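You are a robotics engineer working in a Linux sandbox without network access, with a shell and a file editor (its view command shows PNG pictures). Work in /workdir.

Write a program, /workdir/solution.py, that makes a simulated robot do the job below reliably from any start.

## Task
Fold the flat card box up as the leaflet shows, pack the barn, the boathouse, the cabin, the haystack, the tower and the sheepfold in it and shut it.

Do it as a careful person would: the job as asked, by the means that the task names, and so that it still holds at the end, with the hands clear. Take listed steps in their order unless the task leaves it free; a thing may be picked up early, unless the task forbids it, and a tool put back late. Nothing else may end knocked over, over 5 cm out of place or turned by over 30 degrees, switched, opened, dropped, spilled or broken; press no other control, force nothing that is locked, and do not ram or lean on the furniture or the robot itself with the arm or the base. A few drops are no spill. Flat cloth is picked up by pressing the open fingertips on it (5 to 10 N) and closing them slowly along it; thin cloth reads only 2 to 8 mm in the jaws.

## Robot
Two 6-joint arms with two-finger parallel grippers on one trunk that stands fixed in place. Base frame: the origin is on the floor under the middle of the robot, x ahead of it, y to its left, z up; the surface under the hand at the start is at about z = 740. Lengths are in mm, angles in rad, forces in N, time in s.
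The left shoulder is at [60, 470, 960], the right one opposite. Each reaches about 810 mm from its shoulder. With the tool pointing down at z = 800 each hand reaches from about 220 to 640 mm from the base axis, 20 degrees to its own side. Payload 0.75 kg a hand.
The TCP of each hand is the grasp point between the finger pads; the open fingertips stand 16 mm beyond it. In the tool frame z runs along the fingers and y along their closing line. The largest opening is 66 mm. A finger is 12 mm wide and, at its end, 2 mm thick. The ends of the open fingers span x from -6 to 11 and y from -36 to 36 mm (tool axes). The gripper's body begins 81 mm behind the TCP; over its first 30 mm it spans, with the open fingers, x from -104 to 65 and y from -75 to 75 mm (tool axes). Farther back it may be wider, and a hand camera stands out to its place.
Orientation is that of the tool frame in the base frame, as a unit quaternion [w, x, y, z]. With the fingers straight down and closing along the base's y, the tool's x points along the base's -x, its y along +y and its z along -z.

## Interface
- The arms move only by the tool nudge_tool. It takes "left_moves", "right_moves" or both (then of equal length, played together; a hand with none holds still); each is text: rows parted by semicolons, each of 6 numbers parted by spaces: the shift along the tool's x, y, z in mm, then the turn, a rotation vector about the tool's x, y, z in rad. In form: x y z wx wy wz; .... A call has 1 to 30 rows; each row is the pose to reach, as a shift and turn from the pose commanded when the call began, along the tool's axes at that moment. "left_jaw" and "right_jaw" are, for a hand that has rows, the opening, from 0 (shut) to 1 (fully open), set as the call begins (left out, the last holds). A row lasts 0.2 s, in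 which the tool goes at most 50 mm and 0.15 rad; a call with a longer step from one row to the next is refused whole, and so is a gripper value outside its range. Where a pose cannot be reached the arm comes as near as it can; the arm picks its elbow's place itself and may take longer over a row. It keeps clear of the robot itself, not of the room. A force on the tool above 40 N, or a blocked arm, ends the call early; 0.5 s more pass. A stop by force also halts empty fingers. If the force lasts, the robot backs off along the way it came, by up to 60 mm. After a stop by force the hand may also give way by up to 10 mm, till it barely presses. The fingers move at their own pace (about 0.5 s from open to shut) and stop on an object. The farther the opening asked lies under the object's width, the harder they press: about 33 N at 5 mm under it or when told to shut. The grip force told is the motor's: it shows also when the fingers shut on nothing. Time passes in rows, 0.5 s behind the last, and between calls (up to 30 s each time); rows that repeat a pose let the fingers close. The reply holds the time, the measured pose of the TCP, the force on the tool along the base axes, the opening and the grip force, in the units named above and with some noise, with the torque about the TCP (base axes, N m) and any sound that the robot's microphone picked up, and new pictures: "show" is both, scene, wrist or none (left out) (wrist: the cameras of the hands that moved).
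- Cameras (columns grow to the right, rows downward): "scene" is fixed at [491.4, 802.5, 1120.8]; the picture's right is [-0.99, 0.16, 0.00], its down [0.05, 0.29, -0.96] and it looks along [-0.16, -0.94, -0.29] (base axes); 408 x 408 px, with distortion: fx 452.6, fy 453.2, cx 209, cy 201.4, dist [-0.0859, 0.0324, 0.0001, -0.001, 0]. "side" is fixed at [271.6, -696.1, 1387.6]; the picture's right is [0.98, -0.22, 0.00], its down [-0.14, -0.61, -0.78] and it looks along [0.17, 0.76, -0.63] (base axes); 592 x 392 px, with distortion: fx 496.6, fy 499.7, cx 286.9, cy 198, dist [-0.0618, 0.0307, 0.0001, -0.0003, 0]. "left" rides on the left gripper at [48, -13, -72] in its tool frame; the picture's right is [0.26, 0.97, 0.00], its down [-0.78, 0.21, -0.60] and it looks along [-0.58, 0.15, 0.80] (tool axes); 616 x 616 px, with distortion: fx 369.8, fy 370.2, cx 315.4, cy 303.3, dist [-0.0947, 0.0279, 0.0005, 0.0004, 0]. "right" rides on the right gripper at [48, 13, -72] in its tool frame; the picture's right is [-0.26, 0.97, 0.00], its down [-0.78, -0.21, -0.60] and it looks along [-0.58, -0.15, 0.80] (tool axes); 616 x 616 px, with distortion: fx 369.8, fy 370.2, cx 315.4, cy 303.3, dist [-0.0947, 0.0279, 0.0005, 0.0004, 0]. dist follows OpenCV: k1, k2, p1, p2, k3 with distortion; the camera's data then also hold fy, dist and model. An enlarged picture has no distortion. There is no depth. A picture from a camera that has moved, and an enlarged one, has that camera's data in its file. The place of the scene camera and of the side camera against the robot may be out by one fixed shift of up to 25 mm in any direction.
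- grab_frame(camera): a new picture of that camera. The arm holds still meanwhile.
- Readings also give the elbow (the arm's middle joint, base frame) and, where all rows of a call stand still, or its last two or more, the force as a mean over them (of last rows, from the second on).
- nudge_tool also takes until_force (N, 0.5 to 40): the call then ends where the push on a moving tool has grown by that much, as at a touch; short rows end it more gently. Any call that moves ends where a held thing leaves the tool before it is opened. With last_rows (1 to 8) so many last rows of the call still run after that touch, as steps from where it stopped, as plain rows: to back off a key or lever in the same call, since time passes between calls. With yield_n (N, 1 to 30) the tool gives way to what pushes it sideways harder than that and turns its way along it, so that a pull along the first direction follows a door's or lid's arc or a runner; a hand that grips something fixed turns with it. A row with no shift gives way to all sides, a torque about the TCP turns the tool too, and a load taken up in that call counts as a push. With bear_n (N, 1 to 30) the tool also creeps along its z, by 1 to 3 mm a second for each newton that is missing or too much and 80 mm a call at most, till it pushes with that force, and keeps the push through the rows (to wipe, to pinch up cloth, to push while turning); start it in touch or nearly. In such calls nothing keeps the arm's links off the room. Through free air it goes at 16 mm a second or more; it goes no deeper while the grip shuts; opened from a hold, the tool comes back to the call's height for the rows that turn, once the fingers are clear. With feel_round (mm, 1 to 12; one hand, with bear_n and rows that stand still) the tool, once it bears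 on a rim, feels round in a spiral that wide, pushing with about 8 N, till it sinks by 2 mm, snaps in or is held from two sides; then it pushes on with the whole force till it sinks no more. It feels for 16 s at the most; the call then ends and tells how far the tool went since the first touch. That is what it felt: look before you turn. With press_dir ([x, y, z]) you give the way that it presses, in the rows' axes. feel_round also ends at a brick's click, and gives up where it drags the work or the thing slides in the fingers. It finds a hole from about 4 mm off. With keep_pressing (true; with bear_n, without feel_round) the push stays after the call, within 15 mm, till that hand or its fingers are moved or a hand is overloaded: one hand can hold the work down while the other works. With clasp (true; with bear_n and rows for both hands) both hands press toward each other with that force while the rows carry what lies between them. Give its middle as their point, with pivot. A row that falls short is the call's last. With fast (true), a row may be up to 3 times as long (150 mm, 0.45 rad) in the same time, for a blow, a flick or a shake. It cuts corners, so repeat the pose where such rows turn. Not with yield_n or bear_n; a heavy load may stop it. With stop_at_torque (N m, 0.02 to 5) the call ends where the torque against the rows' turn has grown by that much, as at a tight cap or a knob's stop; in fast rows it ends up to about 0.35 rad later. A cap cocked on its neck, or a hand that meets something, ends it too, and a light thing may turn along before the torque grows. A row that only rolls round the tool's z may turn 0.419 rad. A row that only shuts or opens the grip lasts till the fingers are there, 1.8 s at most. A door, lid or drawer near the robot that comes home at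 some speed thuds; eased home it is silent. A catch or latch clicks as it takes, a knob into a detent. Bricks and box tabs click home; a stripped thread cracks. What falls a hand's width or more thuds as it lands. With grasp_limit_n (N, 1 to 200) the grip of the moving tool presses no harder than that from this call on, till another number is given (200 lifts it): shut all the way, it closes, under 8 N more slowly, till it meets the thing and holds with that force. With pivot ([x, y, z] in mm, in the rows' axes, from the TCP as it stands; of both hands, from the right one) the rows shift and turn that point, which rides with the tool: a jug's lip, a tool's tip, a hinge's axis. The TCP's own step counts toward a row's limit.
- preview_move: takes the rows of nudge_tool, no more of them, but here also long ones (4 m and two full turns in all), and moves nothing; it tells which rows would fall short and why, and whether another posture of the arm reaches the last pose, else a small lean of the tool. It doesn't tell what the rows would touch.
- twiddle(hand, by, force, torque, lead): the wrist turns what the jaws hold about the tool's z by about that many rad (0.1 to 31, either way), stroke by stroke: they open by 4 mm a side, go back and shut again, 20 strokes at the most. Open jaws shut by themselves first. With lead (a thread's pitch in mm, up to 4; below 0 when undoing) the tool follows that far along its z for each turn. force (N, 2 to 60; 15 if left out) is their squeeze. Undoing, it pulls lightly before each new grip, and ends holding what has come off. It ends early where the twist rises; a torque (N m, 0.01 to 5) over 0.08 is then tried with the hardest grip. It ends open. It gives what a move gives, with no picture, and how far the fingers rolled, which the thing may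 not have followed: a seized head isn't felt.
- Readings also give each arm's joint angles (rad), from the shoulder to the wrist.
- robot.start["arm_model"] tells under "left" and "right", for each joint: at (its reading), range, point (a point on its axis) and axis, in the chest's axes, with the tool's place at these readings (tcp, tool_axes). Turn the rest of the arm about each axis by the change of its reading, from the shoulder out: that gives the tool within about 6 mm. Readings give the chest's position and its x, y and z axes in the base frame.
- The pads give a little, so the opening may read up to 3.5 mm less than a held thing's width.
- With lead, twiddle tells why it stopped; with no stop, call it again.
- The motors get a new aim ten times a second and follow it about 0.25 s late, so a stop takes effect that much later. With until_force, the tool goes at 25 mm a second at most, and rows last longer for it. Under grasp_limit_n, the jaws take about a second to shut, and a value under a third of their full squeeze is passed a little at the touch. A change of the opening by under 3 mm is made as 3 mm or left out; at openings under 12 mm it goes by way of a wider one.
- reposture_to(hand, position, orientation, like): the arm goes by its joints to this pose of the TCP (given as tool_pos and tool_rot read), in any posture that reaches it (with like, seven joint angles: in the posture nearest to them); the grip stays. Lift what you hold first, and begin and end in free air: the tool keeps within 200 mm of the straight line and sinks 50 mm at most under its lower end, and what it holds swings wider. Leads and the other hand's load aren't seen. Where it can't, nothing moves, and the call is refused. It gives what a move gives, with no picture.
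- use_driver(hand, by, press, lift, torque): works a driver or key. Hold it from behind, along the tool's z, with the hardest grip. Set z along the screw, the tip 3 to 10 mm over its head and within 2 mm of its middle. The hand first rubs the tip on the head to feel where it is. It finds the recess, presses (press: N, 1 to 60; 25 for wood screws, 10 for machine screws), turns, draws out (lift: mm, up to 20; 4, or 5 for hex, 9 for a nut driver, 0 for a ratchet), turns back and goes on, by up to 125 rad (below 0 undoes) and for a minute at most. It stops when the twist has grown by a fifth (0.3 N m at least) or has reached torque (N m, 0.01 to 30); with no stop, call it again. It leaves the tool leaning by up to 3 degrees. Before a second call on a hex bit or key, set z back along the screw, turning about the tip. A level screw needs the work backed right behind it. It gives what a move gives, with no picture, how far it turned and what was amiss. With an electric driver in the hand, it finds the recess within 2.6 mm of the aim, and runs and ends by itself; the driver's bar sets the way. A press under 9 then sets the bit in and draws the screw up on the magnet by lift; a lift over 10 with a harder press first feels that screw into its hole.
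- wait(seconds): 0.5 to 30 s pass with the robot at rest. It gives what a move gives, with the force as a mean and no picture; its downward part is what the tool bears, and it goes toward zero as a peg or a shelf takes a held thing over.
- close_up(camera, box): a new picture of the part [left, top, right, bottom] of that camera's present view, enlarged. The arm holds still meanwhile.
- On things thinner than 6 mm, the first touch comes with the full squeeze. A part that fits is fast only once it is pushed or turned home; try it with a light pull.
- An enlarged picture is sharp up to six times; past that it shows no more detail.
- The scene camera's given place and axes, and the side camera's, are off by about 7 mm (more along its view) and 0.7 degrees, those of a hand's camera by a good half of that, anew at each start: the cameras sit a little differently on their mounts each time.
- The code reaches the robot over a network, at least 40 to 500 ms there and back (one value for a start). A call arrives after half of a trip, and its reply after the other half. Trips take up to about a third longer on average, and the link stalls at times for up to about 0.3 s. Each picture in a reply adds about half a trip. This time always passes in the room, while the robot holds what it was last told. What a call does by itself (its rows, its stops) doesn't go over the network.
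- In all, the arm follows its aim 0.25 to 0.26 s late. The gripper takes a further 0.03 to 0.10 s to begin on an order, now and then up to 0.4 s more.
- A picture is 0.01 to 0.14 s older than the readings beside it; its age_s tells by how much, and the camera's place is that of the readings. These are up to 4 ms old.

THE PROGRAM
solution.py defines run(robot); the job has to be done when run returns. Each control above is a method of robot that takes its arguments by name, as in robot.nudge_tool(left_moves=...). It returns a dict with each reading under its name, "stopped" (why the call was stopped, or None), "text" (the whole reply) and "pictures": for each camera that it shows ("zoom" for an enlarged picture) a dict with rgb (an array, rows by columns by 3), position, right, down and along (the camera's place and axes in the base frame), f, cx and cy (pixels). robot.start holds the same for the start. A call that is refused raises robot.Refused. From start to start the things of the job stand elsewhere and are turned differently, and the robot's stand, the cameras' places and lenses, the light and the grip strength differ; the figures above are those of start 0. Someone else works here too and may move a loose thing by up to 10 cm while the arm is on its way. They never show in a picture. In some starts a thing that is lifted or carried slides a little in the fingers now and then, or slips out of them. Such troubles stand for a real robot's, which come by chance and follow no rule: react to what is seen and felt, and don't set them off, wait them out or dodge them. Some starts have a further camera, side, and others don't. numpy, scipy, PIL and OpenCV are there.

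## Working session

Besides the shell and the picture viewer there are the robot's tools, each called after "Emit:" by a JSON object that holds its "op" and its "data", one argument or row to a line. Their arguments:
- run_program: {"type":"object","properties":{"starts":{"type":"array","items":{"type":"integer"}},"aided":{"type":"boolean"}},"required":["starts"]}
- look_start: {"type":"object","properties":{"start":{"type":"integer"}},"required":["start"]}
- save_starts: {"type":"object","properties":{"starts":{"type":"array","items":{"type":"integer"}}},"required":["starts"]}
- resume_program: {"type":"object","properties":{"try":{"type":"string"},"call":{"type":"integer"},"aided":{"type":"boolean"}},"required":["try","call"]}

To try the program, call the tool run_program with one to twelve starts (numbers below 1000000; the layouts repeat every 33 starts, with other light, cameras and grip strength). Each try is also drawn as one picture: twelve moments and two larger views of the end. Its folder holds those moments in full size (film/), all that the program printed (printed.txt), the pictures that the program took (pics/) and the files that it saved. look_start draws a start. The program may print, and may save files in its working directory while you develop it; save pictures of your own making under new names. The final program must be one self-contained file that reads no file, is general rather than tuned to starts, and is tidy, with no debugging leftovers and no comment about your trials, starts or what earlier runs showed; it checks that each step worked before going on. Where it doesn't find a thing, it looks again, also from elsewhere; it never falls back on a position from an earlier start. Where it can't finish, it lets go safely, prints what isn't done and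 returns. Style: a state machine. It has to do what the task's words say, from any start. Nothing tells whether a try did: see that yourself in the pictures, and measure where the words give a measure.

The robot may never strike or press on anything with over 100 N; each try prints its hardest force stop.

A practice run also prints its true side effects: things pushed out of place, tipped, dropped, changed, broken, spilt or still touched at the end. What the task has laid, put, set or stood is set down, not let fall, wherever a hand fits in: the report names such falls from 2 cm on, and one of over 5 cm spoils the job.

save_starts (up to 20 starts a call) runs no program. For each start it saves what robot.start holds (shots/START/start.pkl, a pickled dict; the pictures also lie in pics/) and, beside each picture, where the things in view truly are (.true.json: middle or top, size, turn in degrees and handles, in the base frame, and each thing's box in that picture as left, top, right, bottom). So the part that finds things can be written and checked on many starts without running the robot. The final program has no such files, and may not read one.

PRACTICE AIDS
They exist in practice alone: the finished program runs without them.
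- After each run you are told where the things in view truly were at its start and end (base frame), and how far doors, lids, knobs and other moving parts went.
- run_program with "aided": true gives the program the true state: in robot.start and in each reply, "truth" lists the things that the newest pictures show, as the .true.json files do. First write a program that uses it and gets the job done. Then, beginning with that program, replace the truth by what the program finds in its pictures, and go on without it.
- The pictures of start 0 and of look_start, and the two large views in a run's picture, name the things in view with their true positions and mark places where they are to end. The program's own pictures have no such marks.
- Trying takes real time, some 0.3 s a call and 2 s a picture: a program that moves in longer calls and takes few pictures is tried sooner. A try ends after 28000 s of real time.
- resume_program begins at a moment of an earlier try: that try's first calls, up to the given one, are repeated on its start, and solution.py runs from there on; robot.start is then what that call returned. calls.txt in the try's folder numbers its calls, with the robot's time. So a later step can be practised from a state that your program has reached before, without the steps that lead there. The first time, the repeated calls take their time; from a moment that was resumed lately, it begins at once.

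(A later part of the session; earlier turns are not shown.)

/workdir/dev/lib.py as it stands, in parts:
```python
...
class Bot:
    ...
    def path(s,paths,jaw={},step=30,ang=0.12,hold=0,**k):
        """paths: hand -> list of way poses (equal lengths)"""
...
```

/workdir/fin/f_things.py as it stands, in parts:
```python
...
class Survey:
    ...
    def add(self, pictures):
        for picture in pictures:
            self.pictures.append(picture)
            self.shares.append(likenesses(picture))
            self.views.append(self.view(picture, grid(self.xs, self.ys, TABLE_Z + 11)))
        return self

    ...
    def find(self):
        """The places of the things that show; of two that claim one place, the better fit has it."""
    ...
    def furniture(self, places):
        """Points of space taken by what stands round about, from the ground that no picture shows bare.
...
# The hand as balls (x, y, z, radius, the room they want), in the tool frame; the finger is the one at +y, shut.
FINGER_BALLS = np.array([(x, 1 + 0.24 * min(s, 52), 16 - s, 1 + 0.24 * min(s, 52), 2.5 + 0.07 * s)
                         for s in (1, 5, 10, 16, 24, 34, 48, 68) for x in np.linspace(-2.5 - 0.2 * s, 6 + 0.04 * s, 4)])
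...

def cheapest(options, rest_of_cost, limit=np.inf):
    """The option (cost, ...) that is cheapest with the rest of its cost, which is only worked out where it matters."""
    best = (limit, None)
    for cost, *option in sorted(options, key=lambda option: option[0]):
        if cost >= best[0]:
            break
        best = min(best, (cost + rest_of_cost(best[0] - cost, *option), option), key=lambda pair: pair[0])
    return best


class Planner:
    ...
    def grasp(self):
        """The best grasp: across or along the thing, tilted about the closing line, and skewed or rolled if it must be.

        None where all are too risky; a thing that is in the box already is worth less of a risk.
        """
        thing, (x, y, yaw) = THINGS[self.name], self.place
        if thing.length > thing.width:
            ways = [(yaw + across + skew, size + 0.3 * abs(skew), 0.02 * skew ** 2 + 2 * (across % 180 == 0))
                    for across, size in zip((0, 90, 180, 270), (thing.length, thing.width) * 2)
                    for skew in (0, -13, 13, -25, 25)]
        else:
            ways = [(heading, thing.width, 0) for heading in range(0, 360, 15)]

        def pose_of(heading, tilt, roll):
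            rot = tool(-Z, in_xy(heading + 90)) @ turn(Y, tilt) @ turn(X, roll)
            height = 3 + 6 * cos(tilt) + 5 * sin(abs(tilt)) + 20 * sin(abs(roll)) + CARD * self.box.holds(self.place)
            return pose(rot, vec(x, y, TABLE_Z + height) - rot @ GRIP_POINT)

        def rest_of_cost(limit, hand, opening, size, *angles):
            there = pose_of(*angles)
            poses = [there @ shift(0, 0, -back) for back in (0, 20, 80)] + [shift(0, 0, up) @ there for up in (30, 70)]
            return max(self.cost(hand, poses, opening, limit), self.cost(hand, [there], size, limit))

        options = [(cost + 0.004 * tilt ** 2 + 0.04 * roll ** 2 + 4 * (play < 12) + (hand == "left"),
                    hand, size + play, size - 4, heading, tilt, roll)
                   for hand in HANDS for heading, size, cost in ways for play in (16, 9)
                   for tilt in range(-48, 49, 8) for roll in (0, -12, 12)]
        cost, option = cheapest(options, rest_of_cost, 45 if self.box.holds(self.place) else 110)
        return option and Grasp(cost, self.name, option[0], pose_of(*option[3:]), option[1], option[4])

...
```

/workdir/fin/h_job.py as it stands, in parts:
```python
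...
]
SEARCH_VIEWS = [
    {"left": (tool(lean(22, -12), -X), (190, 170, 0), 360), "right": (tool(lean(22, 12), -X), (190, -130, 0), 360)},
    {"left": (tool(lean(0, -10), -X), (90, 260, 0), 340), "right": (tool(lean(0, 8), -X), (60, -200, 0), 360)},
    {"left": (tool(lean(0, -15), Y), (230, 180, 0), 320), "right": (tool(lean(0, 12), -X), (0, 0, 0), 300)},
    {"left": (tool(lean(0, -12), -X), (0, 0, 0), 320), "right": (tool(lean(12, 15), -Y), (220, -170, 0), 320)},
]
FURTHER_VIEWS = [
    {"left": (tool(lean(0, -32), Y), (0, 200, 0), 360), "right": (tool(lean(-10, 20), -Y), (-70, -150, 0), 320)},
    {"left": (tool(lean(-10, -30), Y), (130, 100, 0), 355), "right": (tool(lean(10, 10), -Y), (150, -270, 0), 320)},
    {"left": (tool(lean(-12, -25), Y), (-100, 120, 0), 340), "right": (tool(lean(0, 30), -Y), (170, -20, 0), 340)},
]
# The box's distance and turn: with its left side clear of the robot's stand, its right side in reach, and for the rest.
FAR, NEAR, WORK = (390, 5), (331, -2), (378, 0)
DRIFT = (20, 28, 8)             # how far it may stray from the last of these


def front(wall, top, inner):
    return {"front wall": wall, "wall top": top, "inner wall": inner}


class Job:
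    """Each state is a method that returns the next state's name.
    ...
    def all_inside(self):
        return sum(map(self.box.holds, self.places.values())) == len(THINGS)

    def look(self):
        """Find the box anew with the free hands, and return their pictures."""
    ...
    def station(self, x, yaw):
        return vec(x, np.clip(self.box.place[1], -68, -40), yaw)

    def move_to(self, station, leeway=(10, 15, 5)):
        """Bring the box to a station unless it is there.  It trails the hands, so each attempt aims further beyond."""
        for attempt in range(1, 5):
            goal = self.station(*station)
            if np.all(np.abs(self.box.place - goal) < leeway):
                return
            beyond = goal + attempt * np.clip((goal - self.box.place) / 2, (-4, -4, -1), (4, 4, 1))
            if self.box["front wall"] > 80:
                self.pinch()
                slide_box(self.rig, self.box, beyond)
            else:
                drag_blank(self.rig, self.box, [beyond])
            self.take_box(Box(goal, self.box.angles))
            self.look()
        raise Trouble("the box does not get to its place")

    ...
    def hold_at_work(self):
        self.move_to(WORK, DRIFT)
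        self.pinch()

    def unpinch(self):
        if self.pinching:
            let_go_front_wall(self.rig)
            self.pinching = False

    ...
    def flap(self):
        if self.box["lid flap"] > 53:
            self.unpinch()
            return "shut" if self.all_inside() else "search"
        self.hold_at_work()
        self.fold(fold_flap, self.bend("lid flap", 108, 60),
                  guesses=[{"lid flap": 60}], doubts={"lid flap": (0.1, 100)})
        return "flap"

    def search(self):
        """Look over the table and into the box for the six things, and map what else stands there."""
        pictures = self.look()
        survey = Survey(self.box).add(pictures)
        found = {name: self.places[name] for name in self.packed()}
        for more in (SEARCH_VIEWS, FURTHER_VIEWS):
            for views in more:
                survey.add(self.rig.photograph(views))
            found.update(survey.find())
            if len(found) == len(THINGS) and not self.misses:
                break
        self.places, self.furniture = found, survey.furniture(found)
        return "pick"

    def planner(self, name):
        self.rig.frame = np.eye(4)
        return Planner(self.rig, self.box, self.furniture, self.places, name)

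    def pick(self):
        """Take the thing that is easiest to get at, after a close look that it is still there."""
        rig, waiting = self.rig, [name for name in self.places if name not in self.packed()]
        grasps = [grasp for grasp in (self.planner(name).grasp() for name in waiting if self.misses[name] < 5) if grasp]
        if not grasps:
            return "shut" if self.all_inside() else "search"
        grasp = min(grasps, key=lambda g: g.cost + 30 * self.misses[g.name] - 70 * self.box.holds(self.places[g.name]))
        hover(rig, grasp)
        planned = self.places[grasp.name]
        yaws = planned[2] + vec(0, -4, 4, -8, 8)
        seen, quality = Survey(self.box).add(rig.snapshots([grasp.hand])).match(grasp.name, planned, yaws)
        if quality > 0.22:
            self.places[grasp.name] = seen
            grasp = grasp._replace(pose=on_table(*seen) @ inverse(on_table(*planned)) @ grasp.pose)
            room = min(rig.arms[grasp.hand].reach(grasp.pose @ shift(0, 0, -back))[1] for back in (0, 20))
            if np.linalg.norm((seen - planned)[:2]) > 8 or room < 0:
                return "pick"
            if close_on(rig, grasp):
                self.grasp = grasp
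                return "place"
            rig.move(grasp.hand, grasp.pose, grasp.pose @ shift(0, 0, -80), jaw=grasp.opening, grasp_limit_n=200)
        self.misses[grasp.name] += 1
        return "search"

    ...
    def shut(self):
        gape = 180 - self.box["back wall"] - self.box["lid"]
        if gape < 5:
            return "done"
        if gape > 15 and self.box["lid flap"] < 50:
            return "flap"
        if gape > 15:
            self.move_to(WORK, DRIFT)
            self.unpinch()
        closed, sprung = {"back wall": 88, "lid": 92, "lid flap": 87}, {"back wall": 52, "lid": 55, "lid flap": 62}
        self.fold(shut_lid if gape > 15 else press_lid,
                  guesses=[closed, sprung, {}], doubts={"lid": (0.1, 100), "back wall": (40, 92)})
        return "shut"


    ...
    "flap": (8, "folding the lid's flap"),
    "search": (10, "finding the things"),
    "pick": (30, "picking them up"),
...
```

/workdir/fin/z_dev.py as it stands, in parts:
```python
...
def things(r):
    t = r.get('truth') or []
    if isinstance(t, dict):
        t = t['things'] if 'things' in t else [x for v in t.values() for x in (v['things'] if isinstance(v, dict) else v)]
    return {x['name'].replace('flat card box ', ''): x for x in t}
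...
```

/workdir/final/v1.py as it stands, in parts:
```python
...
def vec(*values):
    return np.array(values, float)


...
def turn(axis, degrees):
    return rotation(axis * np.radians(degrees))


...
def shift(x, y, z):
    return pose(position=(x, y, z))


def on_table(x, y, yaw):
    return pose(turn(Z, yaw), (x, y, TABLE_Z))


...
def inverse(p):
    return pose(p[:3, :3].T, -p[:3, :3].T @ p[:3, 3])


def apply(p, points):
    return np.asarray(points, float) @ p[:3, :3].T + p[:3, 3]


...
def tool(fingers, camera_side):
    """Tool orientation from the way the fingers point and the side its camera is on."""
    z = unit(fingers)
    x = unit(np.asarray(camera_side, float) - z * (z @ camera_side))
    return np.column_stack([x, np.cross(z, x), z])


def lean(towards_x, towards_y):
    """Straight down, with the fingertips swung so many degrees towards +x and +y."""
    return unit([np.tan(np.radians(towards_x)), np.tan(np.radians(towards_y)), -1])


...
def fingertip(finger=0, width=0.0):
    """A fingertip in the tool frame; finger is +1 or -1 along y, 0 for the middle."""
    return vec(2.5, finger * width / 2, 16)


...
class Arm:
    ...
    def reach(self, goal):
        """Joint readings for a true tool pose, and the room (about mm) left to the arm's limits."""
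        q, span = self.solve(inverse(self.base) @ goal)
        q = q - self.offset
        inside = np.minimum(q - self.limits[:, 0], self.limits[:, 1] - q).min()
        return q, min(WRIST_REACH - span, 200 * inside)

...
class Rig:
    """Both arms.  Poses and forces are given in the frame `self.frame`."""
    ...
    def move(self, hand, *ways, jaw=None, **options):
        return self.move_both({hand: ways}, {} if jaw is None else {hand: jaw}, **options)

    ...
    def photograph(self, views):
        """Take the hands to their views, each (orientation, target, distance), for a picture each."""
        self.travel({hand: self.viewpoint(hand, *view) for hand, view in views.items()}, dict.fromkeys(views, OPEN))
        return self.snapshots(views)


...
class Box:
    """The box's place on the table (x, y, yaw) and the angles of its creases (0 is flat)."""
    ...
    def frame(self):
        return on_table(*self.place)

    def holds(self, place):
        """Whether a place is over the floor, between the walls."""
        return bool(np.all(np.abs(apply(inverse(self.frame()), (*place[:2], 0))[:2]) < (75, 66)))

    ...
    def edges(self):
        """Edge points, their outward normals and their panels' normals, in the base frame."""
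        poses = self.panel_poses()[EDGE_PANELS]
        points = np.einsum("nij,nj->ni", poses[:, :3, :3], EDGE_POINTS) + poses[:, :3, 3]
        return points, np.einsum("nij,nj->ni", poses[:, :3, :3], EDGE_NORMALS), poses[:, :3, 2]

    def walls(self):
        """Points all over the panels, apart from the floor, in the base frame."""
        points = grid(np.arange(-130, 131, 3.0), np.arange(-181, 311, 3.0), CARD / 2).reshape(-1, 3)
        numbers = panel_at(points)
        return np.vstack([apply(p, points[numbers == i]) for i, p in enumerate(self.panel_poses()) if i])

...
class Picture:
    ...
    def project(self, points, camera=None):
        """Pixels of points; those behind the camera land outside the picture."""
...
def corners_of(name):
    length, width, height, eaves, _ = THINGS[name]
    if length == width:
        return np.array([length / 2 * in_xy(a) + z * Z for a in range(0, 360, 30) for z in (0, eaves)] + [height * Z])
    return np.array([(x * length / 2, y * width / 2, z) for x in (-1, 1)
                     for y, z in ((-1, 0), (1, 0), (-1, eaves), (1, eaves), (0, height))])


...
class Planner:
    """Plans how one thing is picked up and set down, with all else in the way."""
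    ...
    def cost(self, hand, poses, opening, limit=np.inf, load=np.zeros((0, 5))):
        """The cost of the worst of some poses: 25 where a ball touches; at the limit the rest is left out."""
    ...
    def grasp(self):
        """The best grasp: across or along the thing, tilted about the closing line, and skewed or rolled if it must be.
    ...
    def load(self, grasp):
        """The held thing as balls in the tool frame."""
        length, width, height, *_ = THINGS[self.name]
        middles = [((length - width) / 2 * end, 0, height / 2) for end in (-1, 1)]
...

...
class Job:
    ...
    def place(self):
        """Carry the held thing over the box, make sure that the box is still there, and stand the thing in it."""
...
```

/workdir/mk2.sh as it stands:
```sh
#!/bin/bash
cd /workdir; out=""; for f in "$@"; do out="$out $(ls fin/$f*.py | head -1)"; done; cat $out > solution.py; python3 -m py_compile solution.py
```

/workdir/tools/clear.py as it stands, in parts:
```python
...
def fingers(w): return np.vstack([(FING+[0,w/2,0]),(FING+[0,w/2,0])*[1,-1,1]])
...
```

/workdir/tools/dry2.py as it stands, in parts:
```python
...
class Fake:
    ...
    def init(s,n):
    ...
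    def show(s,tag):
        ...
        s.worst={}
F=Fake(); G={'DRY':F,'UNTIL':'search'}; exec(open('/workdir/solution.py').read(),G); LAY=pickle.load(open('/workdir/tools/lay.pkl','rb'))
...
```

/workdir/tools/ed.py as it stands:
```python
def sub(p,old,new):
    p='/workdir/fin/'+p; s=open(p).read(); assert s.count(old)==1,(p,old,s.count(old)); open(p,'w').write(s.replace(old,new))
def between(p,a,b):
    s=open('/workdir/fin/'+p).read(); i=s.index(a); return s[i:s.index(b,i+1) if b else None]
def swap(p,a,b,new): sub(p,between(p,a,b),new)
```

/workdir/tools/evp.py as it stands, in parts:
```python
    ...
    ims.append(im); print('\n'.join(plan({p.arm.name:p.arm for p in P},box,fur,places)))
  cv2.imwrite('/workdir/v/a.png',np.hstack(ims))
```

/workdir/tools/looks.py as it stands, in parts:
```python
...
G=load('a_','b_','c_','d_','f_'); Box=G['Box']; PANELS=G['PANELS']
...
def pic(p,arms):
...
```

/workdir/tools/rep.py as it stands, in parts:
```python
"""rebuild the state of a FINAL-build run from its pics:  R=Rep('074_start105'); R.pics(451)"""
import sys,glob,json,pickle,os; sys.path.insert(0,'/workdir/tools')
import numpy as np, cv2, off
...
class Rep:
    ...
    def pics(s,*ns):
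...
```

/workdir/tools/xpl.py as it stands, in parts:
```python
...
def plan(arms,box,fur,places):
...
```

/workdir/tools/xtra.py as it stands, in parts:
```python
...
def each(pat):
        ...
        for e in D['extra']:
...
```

```bash
cd /workdir; cat > /tmp/t.py <<'EOF'
import sys; sys.path.insert(0,'/workdir/tools')
from rep import *
import clear
R=Rep('074_start105'); pl,an,fur,F=pickle.load(open('/tmp/s105.pkl','rb')); b=Box(pl,an)
P=Planner(R.rig,b,fur,{'cabin':F['cabin']},'cabin'); g=P.grasp(); seen=vec(521,55,12); A=on_table(*seen)@inverse(on_table(*F['cabin']))@g.pose
W=b.walls(); T=cKDTree(W)
for nm,X_ in (('planned',g.pose),('executed',A)):
  for back in (40,20,10,0):
    Q=X_@shift(0,0,-back); loc=np.vstack([clear.fingers(g.opening),clear.BODY]); d,i=T.query(apply(Q,loc)); k=d.argmin()
    print(nm,back,'cost %.0f'%P.cost('right',[Q],g.opening),'d %.1f'%(d[k]-1.5),'tool',loc[k].round(),'box',apply(inverse(b.frame()),W[i[k]]).round(), 'room %.0f'%R.arms['right'].reach(Q)[1], np.degrees(R.arms['right'].reach(Q)[0]).round())
for st in ((360,4),(338,8),(338,0),(330,8)):
    bb=Box((st[0],-68,st[1]),an); g=Planner(R.rig,bb,fur,{'cabin':seen},'cabin').grasp(); print(st,g.cost,g.hand,g.tilt)
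p=R.pics(456)[0]; im=p.data['rgb'][...,::-1].copy()
for u,v in p.project(b.edges()[0]).astype(int): cv2.circle(im,(int(u),int(v)),1,(0,255,0),-1)
for u,v in p.project(apply(on_table(*seen),corners_of('cabin'))).astype(int): cv2.circle(im,(int(u),int(v)),2,(0,0,255),-1)
for u,v in p.project(apply(A,[fingertip(1,g.opening),fingertip(-1,g.opening)])).astype(int): cv2.circle(im,(int(u),int(v)),3,(255,0,0),-1)
cv2.imwrite('/workdir/v/a.png',im)
EOF
python3 /tmp/t.py
```

```text
planned 40 cost 0 d 3.7 tool [ 18.  42. -23.] box [81. 73. 48.] room 43 [ 42.  56.  61.  39.  29. -67.]
planned 20 cost 2 d -0.1 tool [ 23.  47. -39.] box [78. 73. 45.] room 27 [ 43.  60.  55.  37.  30. -65.]
planned 10 cost 19 d 0.0 tool [ 25.  47. -47.] box [78. 73. 42.] room 19 [ 43.  63.  51.  36.  31. -63.]
planned 0 cost 14 d -0.9 tool [ 25.  47. -55.] box [78. 73. 42.] room 10 [ 43.  65.  48.  34.  32. -62.]
executed 40 cost 0 d 3.9 tool [ 18.  42. -23.] box [78. 73. 48.] room 44 [ 43.  56.  62.  39.  29. -67.]
executed 20 cost 4 d 0.2 tool [ 24.  47. -43.] box [72. 73. 48.] room 29 [ 43.  60.  56.  37.  30. -65.]
executed 10 cost 26 d -0.3 tool [-30.  47. -43.] box [ 75. 120.  76.] room 21 [ 44.  62.  52.  36.  30. -63.]
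executed 0 cost 22 d -1.0 tool [ 25.  47. -59.] box [72. 73. 45.] room 12 [ 44.  65.  49.  35.  31. -62.]
(360, 4) 4.138180809516029 left -16
(338, 8) 3.768635073255533 left -24
(338, 0) 4.024 left 16
(330, 8) 3.768635073255533 left -24
```

```bash
cd /workdir; cat > /tmp/e3.py <<'EOF'
import sys; sys.path.insert(0,'/workdir/tools')
from ed import *
sub('f_things.py', '''            poses = [there @ shift(0, 0, -back) for back in (0, 20, 80)] + [shift(0, 0, up) @ there for up in (30, 70)]
''', '''            poses = approach(there) + [shift(0, 0, up) @ there for up in (30, 70)]
''')
sub('f_things.py', '''def cheapest(''', '''def approach(there):
    return [there @ shift(0, 0, -back) for back in (0, 10, 20, 45, 80)]


def cheapest(''')
EOF
python3 /tmp/e3.py; grep -n "^G\|load(" tools/looks.py | head; grep -h -o "grasp [a-z]* [lr] c[0-9]*" runs/0{68,69,70,71}*/o.txt | awk '{print substr($4,2)}' | sort -n | uniq -c | awk '{printf "%s:%s ",$2,$1}'
cat > /tmp/t.py <<'EOF'
import sys,time; sys.path.insert(0,'/workdir/tools')
from xpl import *
done=set()
for run,e,arms in each('07[0-3]*'):
    if e['by']!='find' or run in done: continue
    done.add(run); box=G['Box'](*e['box']); S=G['Survey'](box).add([pic(d,arms) for d in e['pics']]); F=S.find(); fur=S.furniture(F)
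    if any(box.holds(p) for p in F.values()): continue
    o=[]
    for b in (box,G['Box']((345,box.place[1],5),box.angles)):
        r=plan(arms,b,fur,F); c=np.array([[float(x) for x in s.split()[1].split('/')] for s in r if s!='NONE']); o.append('%d g%s s%d c%d'%(len(c),np.sort(c[:,0])[-2:].astype(int),c[:,1].max(),c[:,2].max()))
    print(run[4:],int(box.place[0]),' | '.join(o),flush=True)
EOF
timeout 570 python3 /tmp/t.py
```

```text
5:G=load('a_','b_','c_','d_','f_'); Box=G['Box']; PANELS=G['PANELS']
8:    D=pickle.load(open('/workdir/runs/%s/looks.pkl'%run,'rb')); arms={}
0:12 1:17 2:19 3:6 4:8 5:2 6:5 7:3 8:2 9:5 10:7 11:1 12:2 14:2 16:2 17:1 22:1 49:1 start10 380 6 g[ 7 10] s3 c2 | 6 g[4 6] s1 c1
start31 385 6 g[10 16] s0 c3 | 6 g[3 7] s2 c2
start4 379 6 g[3 6] s2 c0 | 6 g[3 6] s0 c0
start5 384 6 g[12 22] s4 c4 | 6 g[4 6] s1 c0
start40 381 6 g[ 9 10] s3 c2 | 6 g[5 7] s3 c3
start44 380 6 g[14 17] s1 c4 | 6 g[ 6 12] s6 c0
start50 382 6 g[8 9] s1 c3 | 6 g[3 9] s0 c1
start58 376 6 g[8 9] s3 c4 | 6 g[4 7] s1 c1
start61 380 6 g[10 11] s3 c2 | 6 g[10 11] s10 c1
start66 376 6 g[8 9] s3 c3 | 6 g[2 4] s2 c2
start68 385 6 g[16 17] s2 c3 | 6 g[2 6] s9 c0
start75 383 6 g[ 7 17] s2 c3 | 6 g[3 5] s1 c1
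start78 382 6 g[5 6] s4 c4 | 6 g[5 6] s1 c1
start87 386 6 g[4 5] s8 c3 | 6 g[2 5] s1 c1
start88 386 6 g[ 4 13] s6 c4 | 6 g[3 4] s2 c2
start93 382 6 g[ 6 16] s10 c3 | 6 g[3 5] s1 c1
start67 384 6 g[ 4 15] s4 c4 | 6 g[2 4] s1 c1
start69 385 6 g[12 16] s2 c4 | 6 g[7 8] s3 c1
start79 382 6 g[ 6 18] s2 c2 | 6 g[ 6 10] s1 c1
start81 389 6 g[5 8] s3 c5 | 6 g[5 7] s1 c0
start95 390 6 g[13 23] s3 c4 | 6 g[5 6] s1 c2
start96 385 6 g[10 13] s1 c3 | 6 g[4 5] s0 c0
```

```bash
cd /workdir; ./mk2.sh a_ b_ c_ d_ e_ f_ h_ z_; cat > /tmp/t.py <<'EOF'
import sys; sys.argv=['x']; sys.path.insert(0,'/workdir/tools')
from dry2 import *
G['Picture']=lambda *a:0
for pl in ((380,-55,0),(362,-55,2),(345,-55,2),(345,-35,0),(345,-75,5),(328,-55,-4),(328,-55,8)):
    F.init(0); rig=G['Rig'](F); box=G['Box'](pl,[0,90,91,89,89,90,92,90,93,87,41,1,95,96,60]); rig.frame=box.frame()
    rig.photograph(G['BOX_VIEWS'][0]); F.worst={}
    G['gap0']=G['gap']
    G['swing_lid'](rig,box) or rig.move('left',G['near_finger'](30,75,-50,62)); F.show('swing %d %d'%(pl[0],pl[2]))
    G['tuck_flap'](rig,box); G['let_go_lid'](rig); F.show('  tuck')
    for v in G['BOX_VIEWS']: rig.photograph(v)
    F.show('  views')
EOF
python3 /tmp/t.py | sed 's/@[0-9]*//g'
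```

```text
swing 380 0 t  42 -jump -11 hands 110 plate 123 q5 33 room 94 street 46 table 32
  tuck      t  66 -jump -10 hands 21 plate 135 q5 34 room 98 street 175 table 60
  views     t  71 -jump -9 hands 107 plate 166 q5 52 room 102 street 250 table 222
swing 362 2 t  42 -jump -13 hands 110 plate 104 q5 30 room 102 street 61 table 32
  tuck      t  65 -jump -10 hands 22 plate 116 q5 31 room 105 street 189 table 59
  views     t  71 -jump -10 hands 107 plate 158 q5 48 room 115 table 221
swing 345 2 t  42 -jump -14 hands 111 plate 87 q5 28 room 106 street 97 table 32
  tuck      t  65 -jump -11 hands 22 plate 99 q5 30 room 111 street 233 table 59
  views     t  71 -jump -10 hands 108 plate 152 q5 46 room 124 table 221
swing 345 0 t  42 -jump -12 hands 111 plate 89 q5 30 room 110 street 118 table 32
  tuck      t  66 -jump -11 hands 21 plate 101 q5 33 room 102 street 256 table 58
  views     t  72 -jump -10 hands 107 plate 152 q5 50 room 136 table 221
swing 345 5 t  42 -jump -16 hands 111 plate 70 q5 25 room 103 street 81 table 32
  tuck      t  65 -jump -10 hands 22 plate 92 q5 26 room 114 street 223 table 60
  views     t  71 -jump -10 hands 108 plate 147 q5 43 room 113 street 324 table 219
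swing 328 -4 t  42 -jump -11 hands 112 plate 63 q5 27 room 105 street 85 table 32
  tuck      t  65 -jump -13 hands 23 plate 81 q5 29 room 115 street 232 table 59
  views     t  71 -jump -10 hands 108 plate 145 q5 52 room 125 street 350 table 221
swing 328 8 t  42 -jump -19 hands 111 plate 36 q5 21 room 80 street 111 table 32
  tuck      t  65 -jump -10 hands 22 plate 67 q5 25 room 115 street 241 table 58
  views     t  71 -jump -11 hands 108 plate 129 q5 37 room 139 table 221
```

```bash
cd /workdir; cat > /tmp/e4.py <<'EOF'
import sys; sys.path.insert(0,'/workdir/tools')
from ed import *
sub('f_things.py', "2.5 + 0.07 * s)", "2.5 + 0.1 * s)")
sub('f_things.py', "else 110)", "else 70)")
swap('h_job.py', "SEARCH_VIEWS = [", "def front(", '''SEARCH_VIEWS = [
    {"left": (tool(lean(22, -12), -X), (225, 170, 0), 360), "right": (tool(lean(22, 12), -X), (225, -130, 0), 360)},
    {"left": (tool(lean(0, -10), -X), (125, 260, 0), 340), "right": (tool(lean(0, 8), -X), (95, -200, 0), 360)},
    {"left": (tool(lean(0, -15), Y), (265, 180, 0), 320), "right": (tool(lean(0, 12), -X), (10, 0, 0), 300)},
    {"left": (tool(lean(0, -12), -X), (10, 0, 0), 320), "right": (tool(lean(12, 15), -Y), (255, -170, 0), 320)},
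]
FURTHER_VIEWS = [
    {"left": (tool(lean(0, -32), Y), (35, 200, 0), 360), "right": (tool(lean(-10, 20), -Y), (-35, -150, 0), 320)},
    {"left": (tool(lean(-10, -30), Y), (165, 100, 0), 355), "right": (tool(lean(10, 10), -Y), (185, -270, 0), 320)},
    {"left": (tool(lean(-12, -25), Y), (-65, 120, 0), 340), "right": (tool(lean(0, 30), -Y), (205, -20, 0), 340)},
]

# Stations of the box: its distance from the robot, and its turn.
FAR = (390, 5)                  # its left side is clear of the robot's stand
NEAR = (331, -2)                # its right side is within reach
WORK = (378, 0)                 # both hands get at all its parts
PACKING = (345, 0)              # a hand fits between it and the things
DRIFT = (20, 28, 8)             # how far it may stray from a station where that matters little


''')
swap('h_job.py', "    def move_to(self, station", "            beyond = ", '''    def is_at(self, station, leeway):
        return np.all(np.abs(self.box.place - self.station(*station)) < leeway)

    def move_to(self, station, leeway=(10, 15, 5)):
        """Bring the box to a station unless it is there.  It trails the hands, so each attempt aims further beyond."""
        for attempt in range(1, 5):
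            if self.is_at(station, leeway):
                return
            goal = self.station(*station)
''')
sub('h_job.py', '''            self.unpinch()
            return "shut" if self.all_inside() else "search"
        self.hold_at_work()''', '''            return "make_room"
        self.hold_at_work()''')
sub('h_job.py', '''    def search(self):
        """Look over the table and into the box for the six things, and map what else stands there."""
        pictures = self.look()
''', '''    def make_room(self):
        """Draw the box back from the things."""
        self.move_to(PACKING)
        self.unpinch()
        return "shut" if self.all_inside() else "search"

    def search(self):
        """Look over the table and into the box for the six things, and map what else stands there."""
        pictures = self.look()
        if not self.is_at(PACKING, DRIFT):
            return "make_room"
''')
sub('h_job.py', '''            room = min(rig.arms[grasp.hand].reach(grasp.pose @ shift(0, 0, -back))[1] for back in (0, 20))
            if np.linalg.norm((seen - planned)[:2]) > 8 or room < 0:
''', '''            cost = self.planner(grasp.name).cost(grasp.hand, approach(grasp.pose), grasp.opening)
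            if np.linalg.norm((seen - planned)[:2]) > 8 or cost > grasp.cost + 10:
''')
sub('h_job.py', '''        if gape > 15:
            self.move_to(WORK, DRIFT)
            self.unpinch()
''', '''        if gape > 15 and not self.is_at(PACKING, DRIFT):
            return "make_room"
''')
sub('h_job.py', '''    "search": (10,''', '''    "make_room": (6, "making room"),
    "search": (12,''')
EOF
python3 /tmp/e4.py
cat > /tmp/t.py <<'EOF'
import sys,time; sys.path.insert(0,'/workdir/tools')
from xpl import *
done=set()
for run,e,arms in each('07[0-3]*'):
    if e['by']!='find' or run in done: continue
    done.add(run); box=G['Box'](*e['box']); S=G['Survey'](box).add([pic(d,arms) for d in e['pics']]); F=S.find(); fur=S.furniture(F)
    if any(box.holds(p) for p in F.values()): continue
    o=[]; t=time.process_time()
    for b in (G['Box']((345,box.place[1],0),box.angles),):
        r=plan(arms,b,fur,F); c=np.array([[float(x) for x in s.split()[1].split('/')] for s in r if s!='NONE']); o.append('%d g%s s%d c%d'%(len(c),np.sort(c[:,0])[-2:].astype(int),c[:,1].max(),c[:,2].max()))
    print(run[9:],' | '.join(o),'%.0fs'%(time.process_time()-t),end=' ; ',flush=True)
EOF
timeout 570 python3 /tmp/t.py
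```

```text
10 6 g[4 6] s2 c2 2s ; 31 6 g[3 7] s1 c0 2s ; 4 6 g[3 6] s2 c0 1s ; 5 6 g[4 6] s3 c1 1s ; 40 6 g[5 7] s0 c4 1s ; 44 6 g[ 6 12] s3 c3 4s ; 50 6 g[3 9] s2 c1 2s ; 58 6 g[4 7] s2 c3 2s ; 61 6 g[10 11] s4 c3 4s ; 66 6 g[2 4] s2 c2 1s ; 68 6 g[3 6] s3 c1 2s ; 75 6 g[3 5] s0 c3 2s ; 78 6 g[5 6] s2 c1 1s ; 87 6 g[2 5] s2 c3 2s ; 88 6 g[3 4] s1 c3 1s ; 93 6 g[3 5] s1 c3 2s ; 67 6 g[2 4] s2 c0 1s ; 69 6 g[7 9] s1 c3 1s ; 79 6 g[ 6 10] s3 c3 2s ; 81 6 g[5 7] s2 c2 1s ; 95 6 g[5 7] s3 c2 3s ; 96 6 g[4 5] s2 c0 1s ; 
```

```bash
cd /workdir; python3 - <<'EOF'
import pickle
L=pickle.load(open('tools/lay.pkl','rb'))
for n in (6,24,26,32): print(n,L[n]['flat card box']['centre'],L[n]['flat card box']['yaw'])
EOF
cat > fin/g1.py <<'EOF'
def HOOK(job):
    '''dev test: the first shut is given up before the tuck, the second before the last press'''
    t = things(job.rig.robot.start).get('flat card box')
    if not t or abs(t['centre'][0] - 333) < 2 and abs(t['yaw'] - 27) < 2: return
    n = [0]; tuck = tuck_flap; move = Rig.move
    def tk(rig, box):
        n[0] += 1
        if n[0] > 1: tuck(rig, box)
    def m(s, hand, *ways, **k):
        if sys._getframe(1).f_code.co_name == 'tuck_flap' and n[0] == 2 and 'jaw' in k and len(ways) == 4: ways = ways[:1 + (t['centre'][0] % 2 < 1)]; pr('SHORT PRESS', len(ways))
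        return move(s, hand, *ways, **k)
    globals()['tuck_flap'] = tk; Rig.move = m
EOF
./mk2.sh a_ b_ c_ d_ e_ f_ h_; python3 tools/lint.py; python3 tools/dry3.py 073_start79 0.9;  ./mk2.sh a_ b_ c_ d_ e_ f_ h_ z_ g1
```

```text
6 [333.0, -61.0, 741.0] 27.0
24 [282.0, -93.0, 741.0] -4.0
26 [336.0, 44.0, 741.0] 3.0
32 [285.0, -104.0, 741.0] 0.0
unused local raise_front_wall box
unused def run
undefined set()
2062 lines; >120: 0  >130: []
The box is folded, packed and shut.
pick place pick place pick place pick place pick place pick place pick shut make_room shut shut 145
{'cabin': array([-45.,  31.]), 'sheepfold': array([ 45., -23.]), 'barn': array([47., 30.]), 'haystack': array([-43., -22.]), 'boathouse': array([-0., 30.]), 'tower': array([ -2., -22.])}
```

Emit:
{"op": "run_program", "data": {
  "starts": [105,24,26,32],
  "aided": true
}}

```text
start 105: the program ran to its end; ended at 1045 s after 468 calls; force stops 0; side effects: none; picture: runs/076_start105/film.png
truly, at the start (base frame, mm): flat card box middle [333.0, -61.0, 741.0], turned 27.0 degrees; barn middle [543.0, 73.0, 752.0], turned -24.0 degrees; flat card box inside top [332.0, -59.0, 743.0], turned 27.0 degrees; boathouse middle [501.0, 170.0, 752.0], turned 17.0 degrees; cabin middle [490.0, 59.0, 751.0], turned -171.0 degrees; haystack middle [552.0, -81.0, 752.0], turned 175.0 degrees; tower middle [491.0, -265.0, 751.0], turned 136.0 degrees; sheepfold middle [585.0, -24.0, 748.0], turned 29.0 degrees; flat card box inner wall middle [403.0, -201.0, 741.0], turned to 0.0 degrees (shut 90.0, open 0.0); flat card box wall top middle [391.0, -176.0, 741.0], turned to -0.0 degrees (shut 90.0, open 0.0); flat card box front wall middle [378.0, -151.0, 741.0], turned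 to -0.0 degrees (shut 90.0, open 0.0); flat card box left front ear middle [284.0, -200.0, 741.0], turned to -0.0 degrees (shut 90.0, open 0.0); flat card box right lid wing middle [328.0, 161.0, 741.0], turned to 0.0 degrees (shut 90.0, open 0.0); flat card box right back ear middle [382.0, 77.0, 741.0], turned to 0.0 degrees (shut 90.0, open 0.0); flat card box right front ear middle [474.0, -104.0, 741.0], turned to -0.0 degrees (shut 90.0, open 0.0); flat card box lid middle [244.0, 116.0, 741.0], turned to -0.0 degrees (shut 90.0, open 0.0)
truly, at the end (base frame, mm): flat card box middle [346.0, -67.0, 741.0], turned 1.0 degrees; barn middle [304.0, -86.0, 755.0], turned -129.0 degrees; flat card box inside top [346.0, -65.0, 743.0], turned 1.0 degrees; boathouse middle [301.0, -35.0, 755.0], turned -23.0 degrees; cabin middle [386.0, -83.0, 754.0], turned 145.0 degrees; haystack middle [387.0, -40.0, 755.0], turned -170.0 degrees; tower middle [344.0, -92.0, 758.0], turned -100.0 degrees; sheepfold middle [346.0, -41.0, 751.0], turned 30.0 degrees; flat card box wall top middle [346.0, -140.0, 790.0], turned to 92.4 degrees (shut 90.0, open 0.0); flat card box front wall middle [347.0, -144.0, 766.0], turned to 89.4 degrees (shut 90.0, open 0.0); flat card box inner wall middle [346.0, -137.0, 766.0], turned to 86.8 degrees (shut 90.0, open 0.0); flat card box left front ear middle [294.0, -141.0, 766.0], turned to 89.6 degrees (shut 90.0, open 0.0); flat card box lid flap middle [346.0, -132.0, 764.0], turned to 84.7 degrees (shut 90.0, open 0.0); flat card box right front ear middle [399.0, -140.0, 766.0], turned to 89.6 degrees (shut 90.0, open 0.0); flat card box lid middle [346.0, -60.0, 787.0], turned to 95.0 degrees (shut 90.0, open 0.0); flat card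 box back wall middle [345.0, 11.0, 766.0], turned to 87.6 degrees (shut 90.0, open 0.0)
truly, parts that move: flat card box inner wall turns from 90 (shut) to 0 (open) degrees: 0 at the start, 0 to 111.1 on the way, 86.8 at the end; flat card box wall top turns from 90 (shut) to 0 (open) degrees: -0 at the start, -0 to 98.3 on the way, 92.4 at the end; flat card box front wall turns from 90 (shut) to 0 (open) degrees: -0 at the start, -0.4 to 90.6 on the way, 89.4 at the end; flat card box left front ear turns from 90 (shut) to 0 (open) degrees: -0 at the start, -70.4 to 146.3 on the way, 89.6 at the end; flat card box right lid wing turns from 90 (shut) to 0 (open) degrees: 0 at the start, 0 to 162.4 on the way, 95.2 at the end; flat card box right back ear turns from 90 (shut) to 0 (open) degrees: 0 at the start, -78.9 to 154.2 on the way, 89.4 at the end; flat card box right front ear turns from 90 (shut) to 0 (open) degrees: -0 at the start, -78.9 to 148 on the way, 89.6 at the end; flat card box lid turns from 90 (shut) to 0 (open) degrees: -0 at the start, -4.9 to 95.1 on the way, 95 at the end

start 24: the program ran to its end; ended at 1076 s after 459 calls; force stops 0; side effects: none; picture: runs/076_start24/film.png
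truly, at the start (base frame, mm): flat card box middle [282.0, -93.0, 741.0], turned -4.0 degrees; barn middle [474.0, -94.0, 752.0], turned -23.0 degrees; flat card box inside top [282.0, -91.0, 743.0], turned -4.0 degrees; boathouse middle [554.0, 105.0, 752.0], turned -141.0 degrees; cabin middle [581.0, -67.0, 751.0], turned -63.0 degrees; haystack middle [456.0, 32.0, 752.0], turned 58.0 degrees; tower middle [478.0, -196.0, 751.0], turned 141.0 degrees; sheepfold middle [576.0, -133.0, 748.0], turned -14.0 degrees; flat card box right front ear middle [381.0, -202.0, 741.0], turned to -0.0 degrees (shut 90.0, open 0.0); flat card box front wall middle [275.0, -194.0, 741.0], turned to -0.0 degrees (shut 90.0, open 0.0); flat card box right side middle [388.0, -100.0, 741.0], turned to -0.0 degrees (shut 90.0, open 0.0); flat card box wall top middle [273.0, -222.0, 741.0], turned to -0.0 degrees (shut 90.0, open 0.0); flat card box inner wall middle [272.0, -249.0, 741.0], turned to 0.0 degrees (shut 90.0, open 0.0); flat card box lid middle [295.0, 104.0, 741.0], turned to 0.0 degrees (shut 90.0, open 0.0); flat card box right lid wing middle [391.0, 101.0, 741.0], turned to 0.0 degrees (shut 90.0, open 0.0); flat card box lid flap middle [301.0, 195.0, 741.0], turned to 0.0 degrees (shut 90.0, open 0.0)
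truly, at the end (base frame, mm): flat card box middle [336.0, -78.0, 741.0], turned 1.0 degrees; barn middle [376.0, -49.0, 755.0], turned 8.0 degrees; flat card box inside top [336.0, -76.0, 743.0], turned 1.0 degrees; boathouse middle [333.0, -95.0, 755.0], turned -141.0 degrees; cabin middle [334.0, -46.0, 754.0], turned -108.0 degrees; haystack middle [285.0, -47.0, 755.0], turned 44.0 degrees; tower middle [381.0, -101.0, 754.0], turned 147.0 degrees; sheepfold middle [290.0, -102.0, 751.0], turned -135.0 degrees; flat card box wall top middle [338.0, -152.0, 790.0], turned to 92.9 degrees (shut 90.0, open 0.0); flat card box lid flap middle [338.0, -143.0, 776.0], turned to 88.7 degrees (shut 90.0, open 0.0); flat card box left front ear middle [286.0, -153.0, 766.0], turned to 89.6 degrees (shut 90.0, open 0.0); flat card box front wall middle [338.0, -155.0, 766.0], turned to 89.4 degrees (shut 90.0, open 0.0); flat card box inner wall middle [338.0, -148.0, 766.0], turned to 86.3 degrees (shut 90.0, open 0.0); flat card box lid middle [336.0, -71.0, 793.0], turned to 90.5 degrees (shut 90.0, open 0.0); flat card box right front ear middle [390.0, -150.0, 766.0], turned to 89.6 degrees (shut 90.0, open 0.0); flat card box back wall middle [334.0, 0.0, 766.0], turned to 87.3 degrees (shut 90.0, open 0.0)
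truly, parts that move: flat card box right front ear turns from 90 (shut) to 0 (open) degrees: -0 at the start, -78.4 to 147.5 on the way, 89.6 at the end; flat card box front wall turns from 90 (shut) to 0 (open) degrees: -0 at the start, -0.5 to 90.5 on the way, 89.4 at the end; flat card box right side turns from 90 (shut) to 0 (open) degrees: -0 at the start, -0 to 160.8 on the way, 90.3 at the end; flat card box wall top turns from 90 (shut) to 0 (open) degrees: -0 at the start, -0 to 98.3 on the way, 92.9 at the end; flat card box inner wall turns from 90 (shut) to 0 (open) degrees: 0 at the start, 0 to 109.5 on the way, 86.3 at the end; flat card box lid turns from 90 (shut) to 0 (open) degrees: 0 at the start, -3.5 to 90.5 on the way, 90.5 at the end; flat card box right lid wing turns from 90 (shut) to 0 (open) degrees: 0 at the start, 0 to 158.6 on the way, 93.2 at the end; flat card box lid flap turns from 90 (shut) to 0 (open) degrees: 0 at the start, -11.9 to 107.7 on the way, 88.7 at the end

start 26: the program ran to its end; ended at 1298 s after 535 calls; force stops 1, the hardest at 40 N; side effects: none; picture: runs/076_start26/film.png
truly, at the start (base frame, mm): flat card box middle [336.0, 44.0, 741.0], turned 3.0 degrees; barn middle [550.0, 62.0, 752.0], turned -115.0 degrees; flat card box inside top [336.0, 46.0, 743.0], turned 3.0 degrees; boathouse middle [575.0, -102.0, 752.0], turned 168.0 degrees; cabin middle [510.0, -174.0, 751.0], turned 125.0 degrees; haystack middle [509.0, 195.0, 752.0], turned 69.0 degrees; tower middle [564.0, 128.0, 751.0], turned -169.0 degrees; sheepfold middle [559.0, -30.0, 748.0], turned -80.0 degrees; flat card box lid middle [325.0, 241.0, 741.0], turned to 0.0 degrees (shut 90.0, open 0.0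); flat card box inner wall middle [345.0, -112.0, 741.0], turned to 0.0 degrees (shut 90.0, open 0.0); flat card box wall top middle [344.0, -85.0, 741.0], turned to -0.0 degrees (shut 90.0, open 0.0); flat card box right lid wing middle [420.0, 250.0, 741.0], turned to 0.0 degrees (shut 90.0, open 0.0); flat card box back wall middle [330.0, 146.0, 741.0], turned to -0.0 degrees (shut 90.0, open 0.0); flat card box front wall middle [342.0, -57.0, 741.0], turned to -0.0 degrees (shut 90.0, open 0.0); flat card box right back ear middle [436.0, 151.0, 741.0], turned to 0.0 degrees (shut 90.0, open 0.0); flat card box lid flap middle [319.0, 333.0, 741.0], turned to 0.0 degrees (shut 90.0, open 0.0)
truly, at the end (base frame, mm): flat card box middle [345.0, -158.0, 741.0], turned 0.0 degrees; barn middle [345.0, -118.0, 755.0], turned -114.0 degrees; flat card box inside top [345.0, -157.0, 743.0], turned 0.0 degrees; boathouse middle [303.0, -170.0, 755.0], turned 47.0 degrees; cabin middle [388.0, -172.0, 754.0], turned 155.0 degrees; haystack middle [299.0, -120.0, 755.0], turned 130.0 degrees; tower middle [396.0, -127.0, 754.0], turned -166.0 degrees; sheepfold middle [347.0, -174.0, 751.0], turned -127.0 degrees; flat card box lid flap middle [344.0, 10.0, 908.0], turned to 82.2 degrees (shut 90.0, open 0.0); flat card box left lid wing middle [269.0, -23.0, 845.0], turned to 96.0 degrees (shut 90.0, open 0.0); flat card box lid middle [344.0, -8.0, 833.0], turned to 24.8 degrees (shut 90.0, open 0.0); flat card box left side middle [263.0, -159.0, 766.0], turned to 90.3 degrees (shut 90.0, open 0.0); flat card box left back ear middle [290.0, -87.0, 766.0], turned to 92.5 degrees (shut 90.0, open 0.0); flat card box wall top middle [345.0, -232.0, 790.0], turned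 to 94.1 degrees (shut 90.0, open 0.0); flat card box left front ear middle [293.0, -232.0, 766.0], turned to 89.6 degrees (shut 90.0, open 0.0); flat card box inner wall middle [345.0, -228.0, 766.0], turned to 85.0 degrees (shut 90.0, open 0.0)
truly, parts that move: flat card box lid turns from 90 (shut) to 0 (open) degrees: 0 at the start, -4.9 to 56.2 on the way, 24.8 at the end; flat card box inner wall turns from 90 (shut) to 0 (open) degrees: 0 at the start, 0 to 109.6 on the way, 85 at the end; flat card box wall top turns from 90 (shut) to 0 (open) degrees: -0 at the start, -0 to 98.4 on the way, 94.1 at the end; flat card box right lid wing turns from 90 (shut) to 0 (open) degrees: 0 at the start, 0 to 160.4 on the way, 91.4 at the end; flat card box back wall turns from 90 (shut) to 0 (open) degrees: -0 at the start, -0.9 to 90.5 on the way, 36.4 at the end; flat card box front wall turns from 90 (shut) to 0 (open) degrees: -0 at the start, -0.3 to 90.8 on the way, 89.4 at the end; flat card box right back ear turns from 90 (shut) to 0 (open) degrees: 0 at the start, -46.5 to 152.9 on the way, 89.4 at the end; flat card box lid flap turns from 90 (shut) to 0 (open) degrees: 0 at the start, -12.9 to 153.6 on the way, 82.2 at the end

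start 32: the program ran to its end; ended at 1082 s after 451 calls; force stops 0; side effects: none; picture: runs/076_start32/film.png
truly, at the start (base frame, mm): flat card box middle [285.0, -104.0, 741.0], turned 0.0 degrees; barn middle [524.0, 24.0, 752.0], turned -52.0 degrees; flat card box inside top [285.0, -102.0, 743.0], turned 0.0 degrees; boathouse middle [479.0, 127.0, 752.0], turned -134.0 degrees; cabin middle [511.0, -198.0, 751.0], turned -150.0 degrees; haystack middle [550.0, 131.0, 752.0], turned -59.0 degrees; tower middle [536.0, -255.0, 751.0], turned -66.0 degrees; sheepfold middle [558.0, -136.0, 748.0], turned -142.0 degrees; flat card box right lid wing middle [382.0, 96.0, 741.0], turned to 0.0 degrees (shut 90.0, open 0.0); flat card box lid middle [286.0, 94.0, 741.0], turned to 0.0 degrees (shut 90.0, open 0.0); flat card box right back ear middle [391.0, -4.0, 741.0], turned to 0.0 degrees (shut 90.0, open 0.0); flat card box back wall middle [285.0, -2.0, 741.0], turned to -0.0 degrees (shut 90.0, open 0.0); flat card box lid flap middle [287.0, 185.0, 741.0], turned to 0.0 degrees (shut 90.0, open 0.0); flat card box left lid wing middle [190.0, 97.0, 741.0], turned to 0.0 degrees (shut 90.0, open 0.0); flat card box left back ear middle [179.0, -2.0, 741.0], turned to 0.0 degrees (shut 90.0, open 0.0); flat card box right side middle [391.0, -104.0, 741.0], turned to -0.0 degrees (shut 90.0, open 0.0)
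truly, at the end (base frame, mm): flat card box middle [335.0, -88.0, 741.0], turned 0.0 degrees; barn middle [334.0, -110.0, 755.0], turned -39.0 degrees; flat card box inside top [335.0, -86.0, 743.0], turned 0.0 degrees; boathouse middle [289.0, -58.0, 755.0], turned 161.0 degrees; haystack middle [333.0, -56.0, 755.0], turned -60.0 degrees; tower middle [380.0, -111.0, 754.0], turned -37.0 degrees; sheepfold middle [378.0, -62.0, 751.0], turned -141.0 degrees; flat card box wall top middle [335.0, -162.0, 790.0], turned to 92.7 degrees (shut 90.0, open 0.0); flat card box front wall middle [335.0, -165.0, 766.0], turned to 89.4 degrees (shut 90.0, open 0.0); flat card box inner wall middle [335.0, -158.0, 766.0], turned to 86.4 degrees (shut 90.0, open 0.0); flat card box left front ear middle [282.0, -161.0, 766.0], turned to 89.6 degrees (shut 90.0, open 0.0); flat card box lid flap middle [335.0, -153.0, 764.0], turned to 84.7 degrees (shut 90.0, open 0.0); flat card box lid middle [335.0, -81.0, 787.0], turned to 95.0 degrees (shut 90.0, open 0.0); flat card box back wall middle [335.0, -11.0, 766.0], turned to 87.6 degrees (shut 90.0, open 0.0); flat card box left back ear middle [281.0, -14.0, 766.0], turned to 89.5 degrees (shut 90.0, open 0.0); flat card box left lid wing middle [259.0, -83.0, 768.0], turned to 93.7 degrees (shut 90.0, open 0.0)
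truly, parts that move: flat card box right lid wing turns from 90 (shut) to 0 (open) degrees: 0 at the start, 0 to 159.5 on the way, 93.8 at the end; flat card box lid turns from 90 (shut) to 0 (open) degrees: 0 at the start, -5.2 to 95 on the way, 95 at the end; flat card box right back ear turns from 90 (shut) to 0 (open) degrees: 0 at the start, -78.1 to 153 on the way, 89.4 at the end; flat card box back wall turns from 90 (shut) to 0 (open) degrees: -0 at the start, -0.9 to 90.5 on the way, 87.6 at the end; flat card box lid flap turns from 90 (shut) to 0 (open) degrees: 0 at the start, -11.8 to 111.3 on the way, 84.7 at the end; flat card box left lid wing turns from 90 (shut) to 0 (open) degrees: 0 at the start, 0 to 160.5 on the way, 93.7 at the end; flat card box left back ear turns from 90 (shut) to 0 (open) degrees: 0 at the start, -70.8 to 158.8 on the way, 89.5 at the end; flat card box right side turns from 90 (shut) to 0 (open) degrees: -0 at the start, -0 to 160.7 on the way, 90.4 at the end
```

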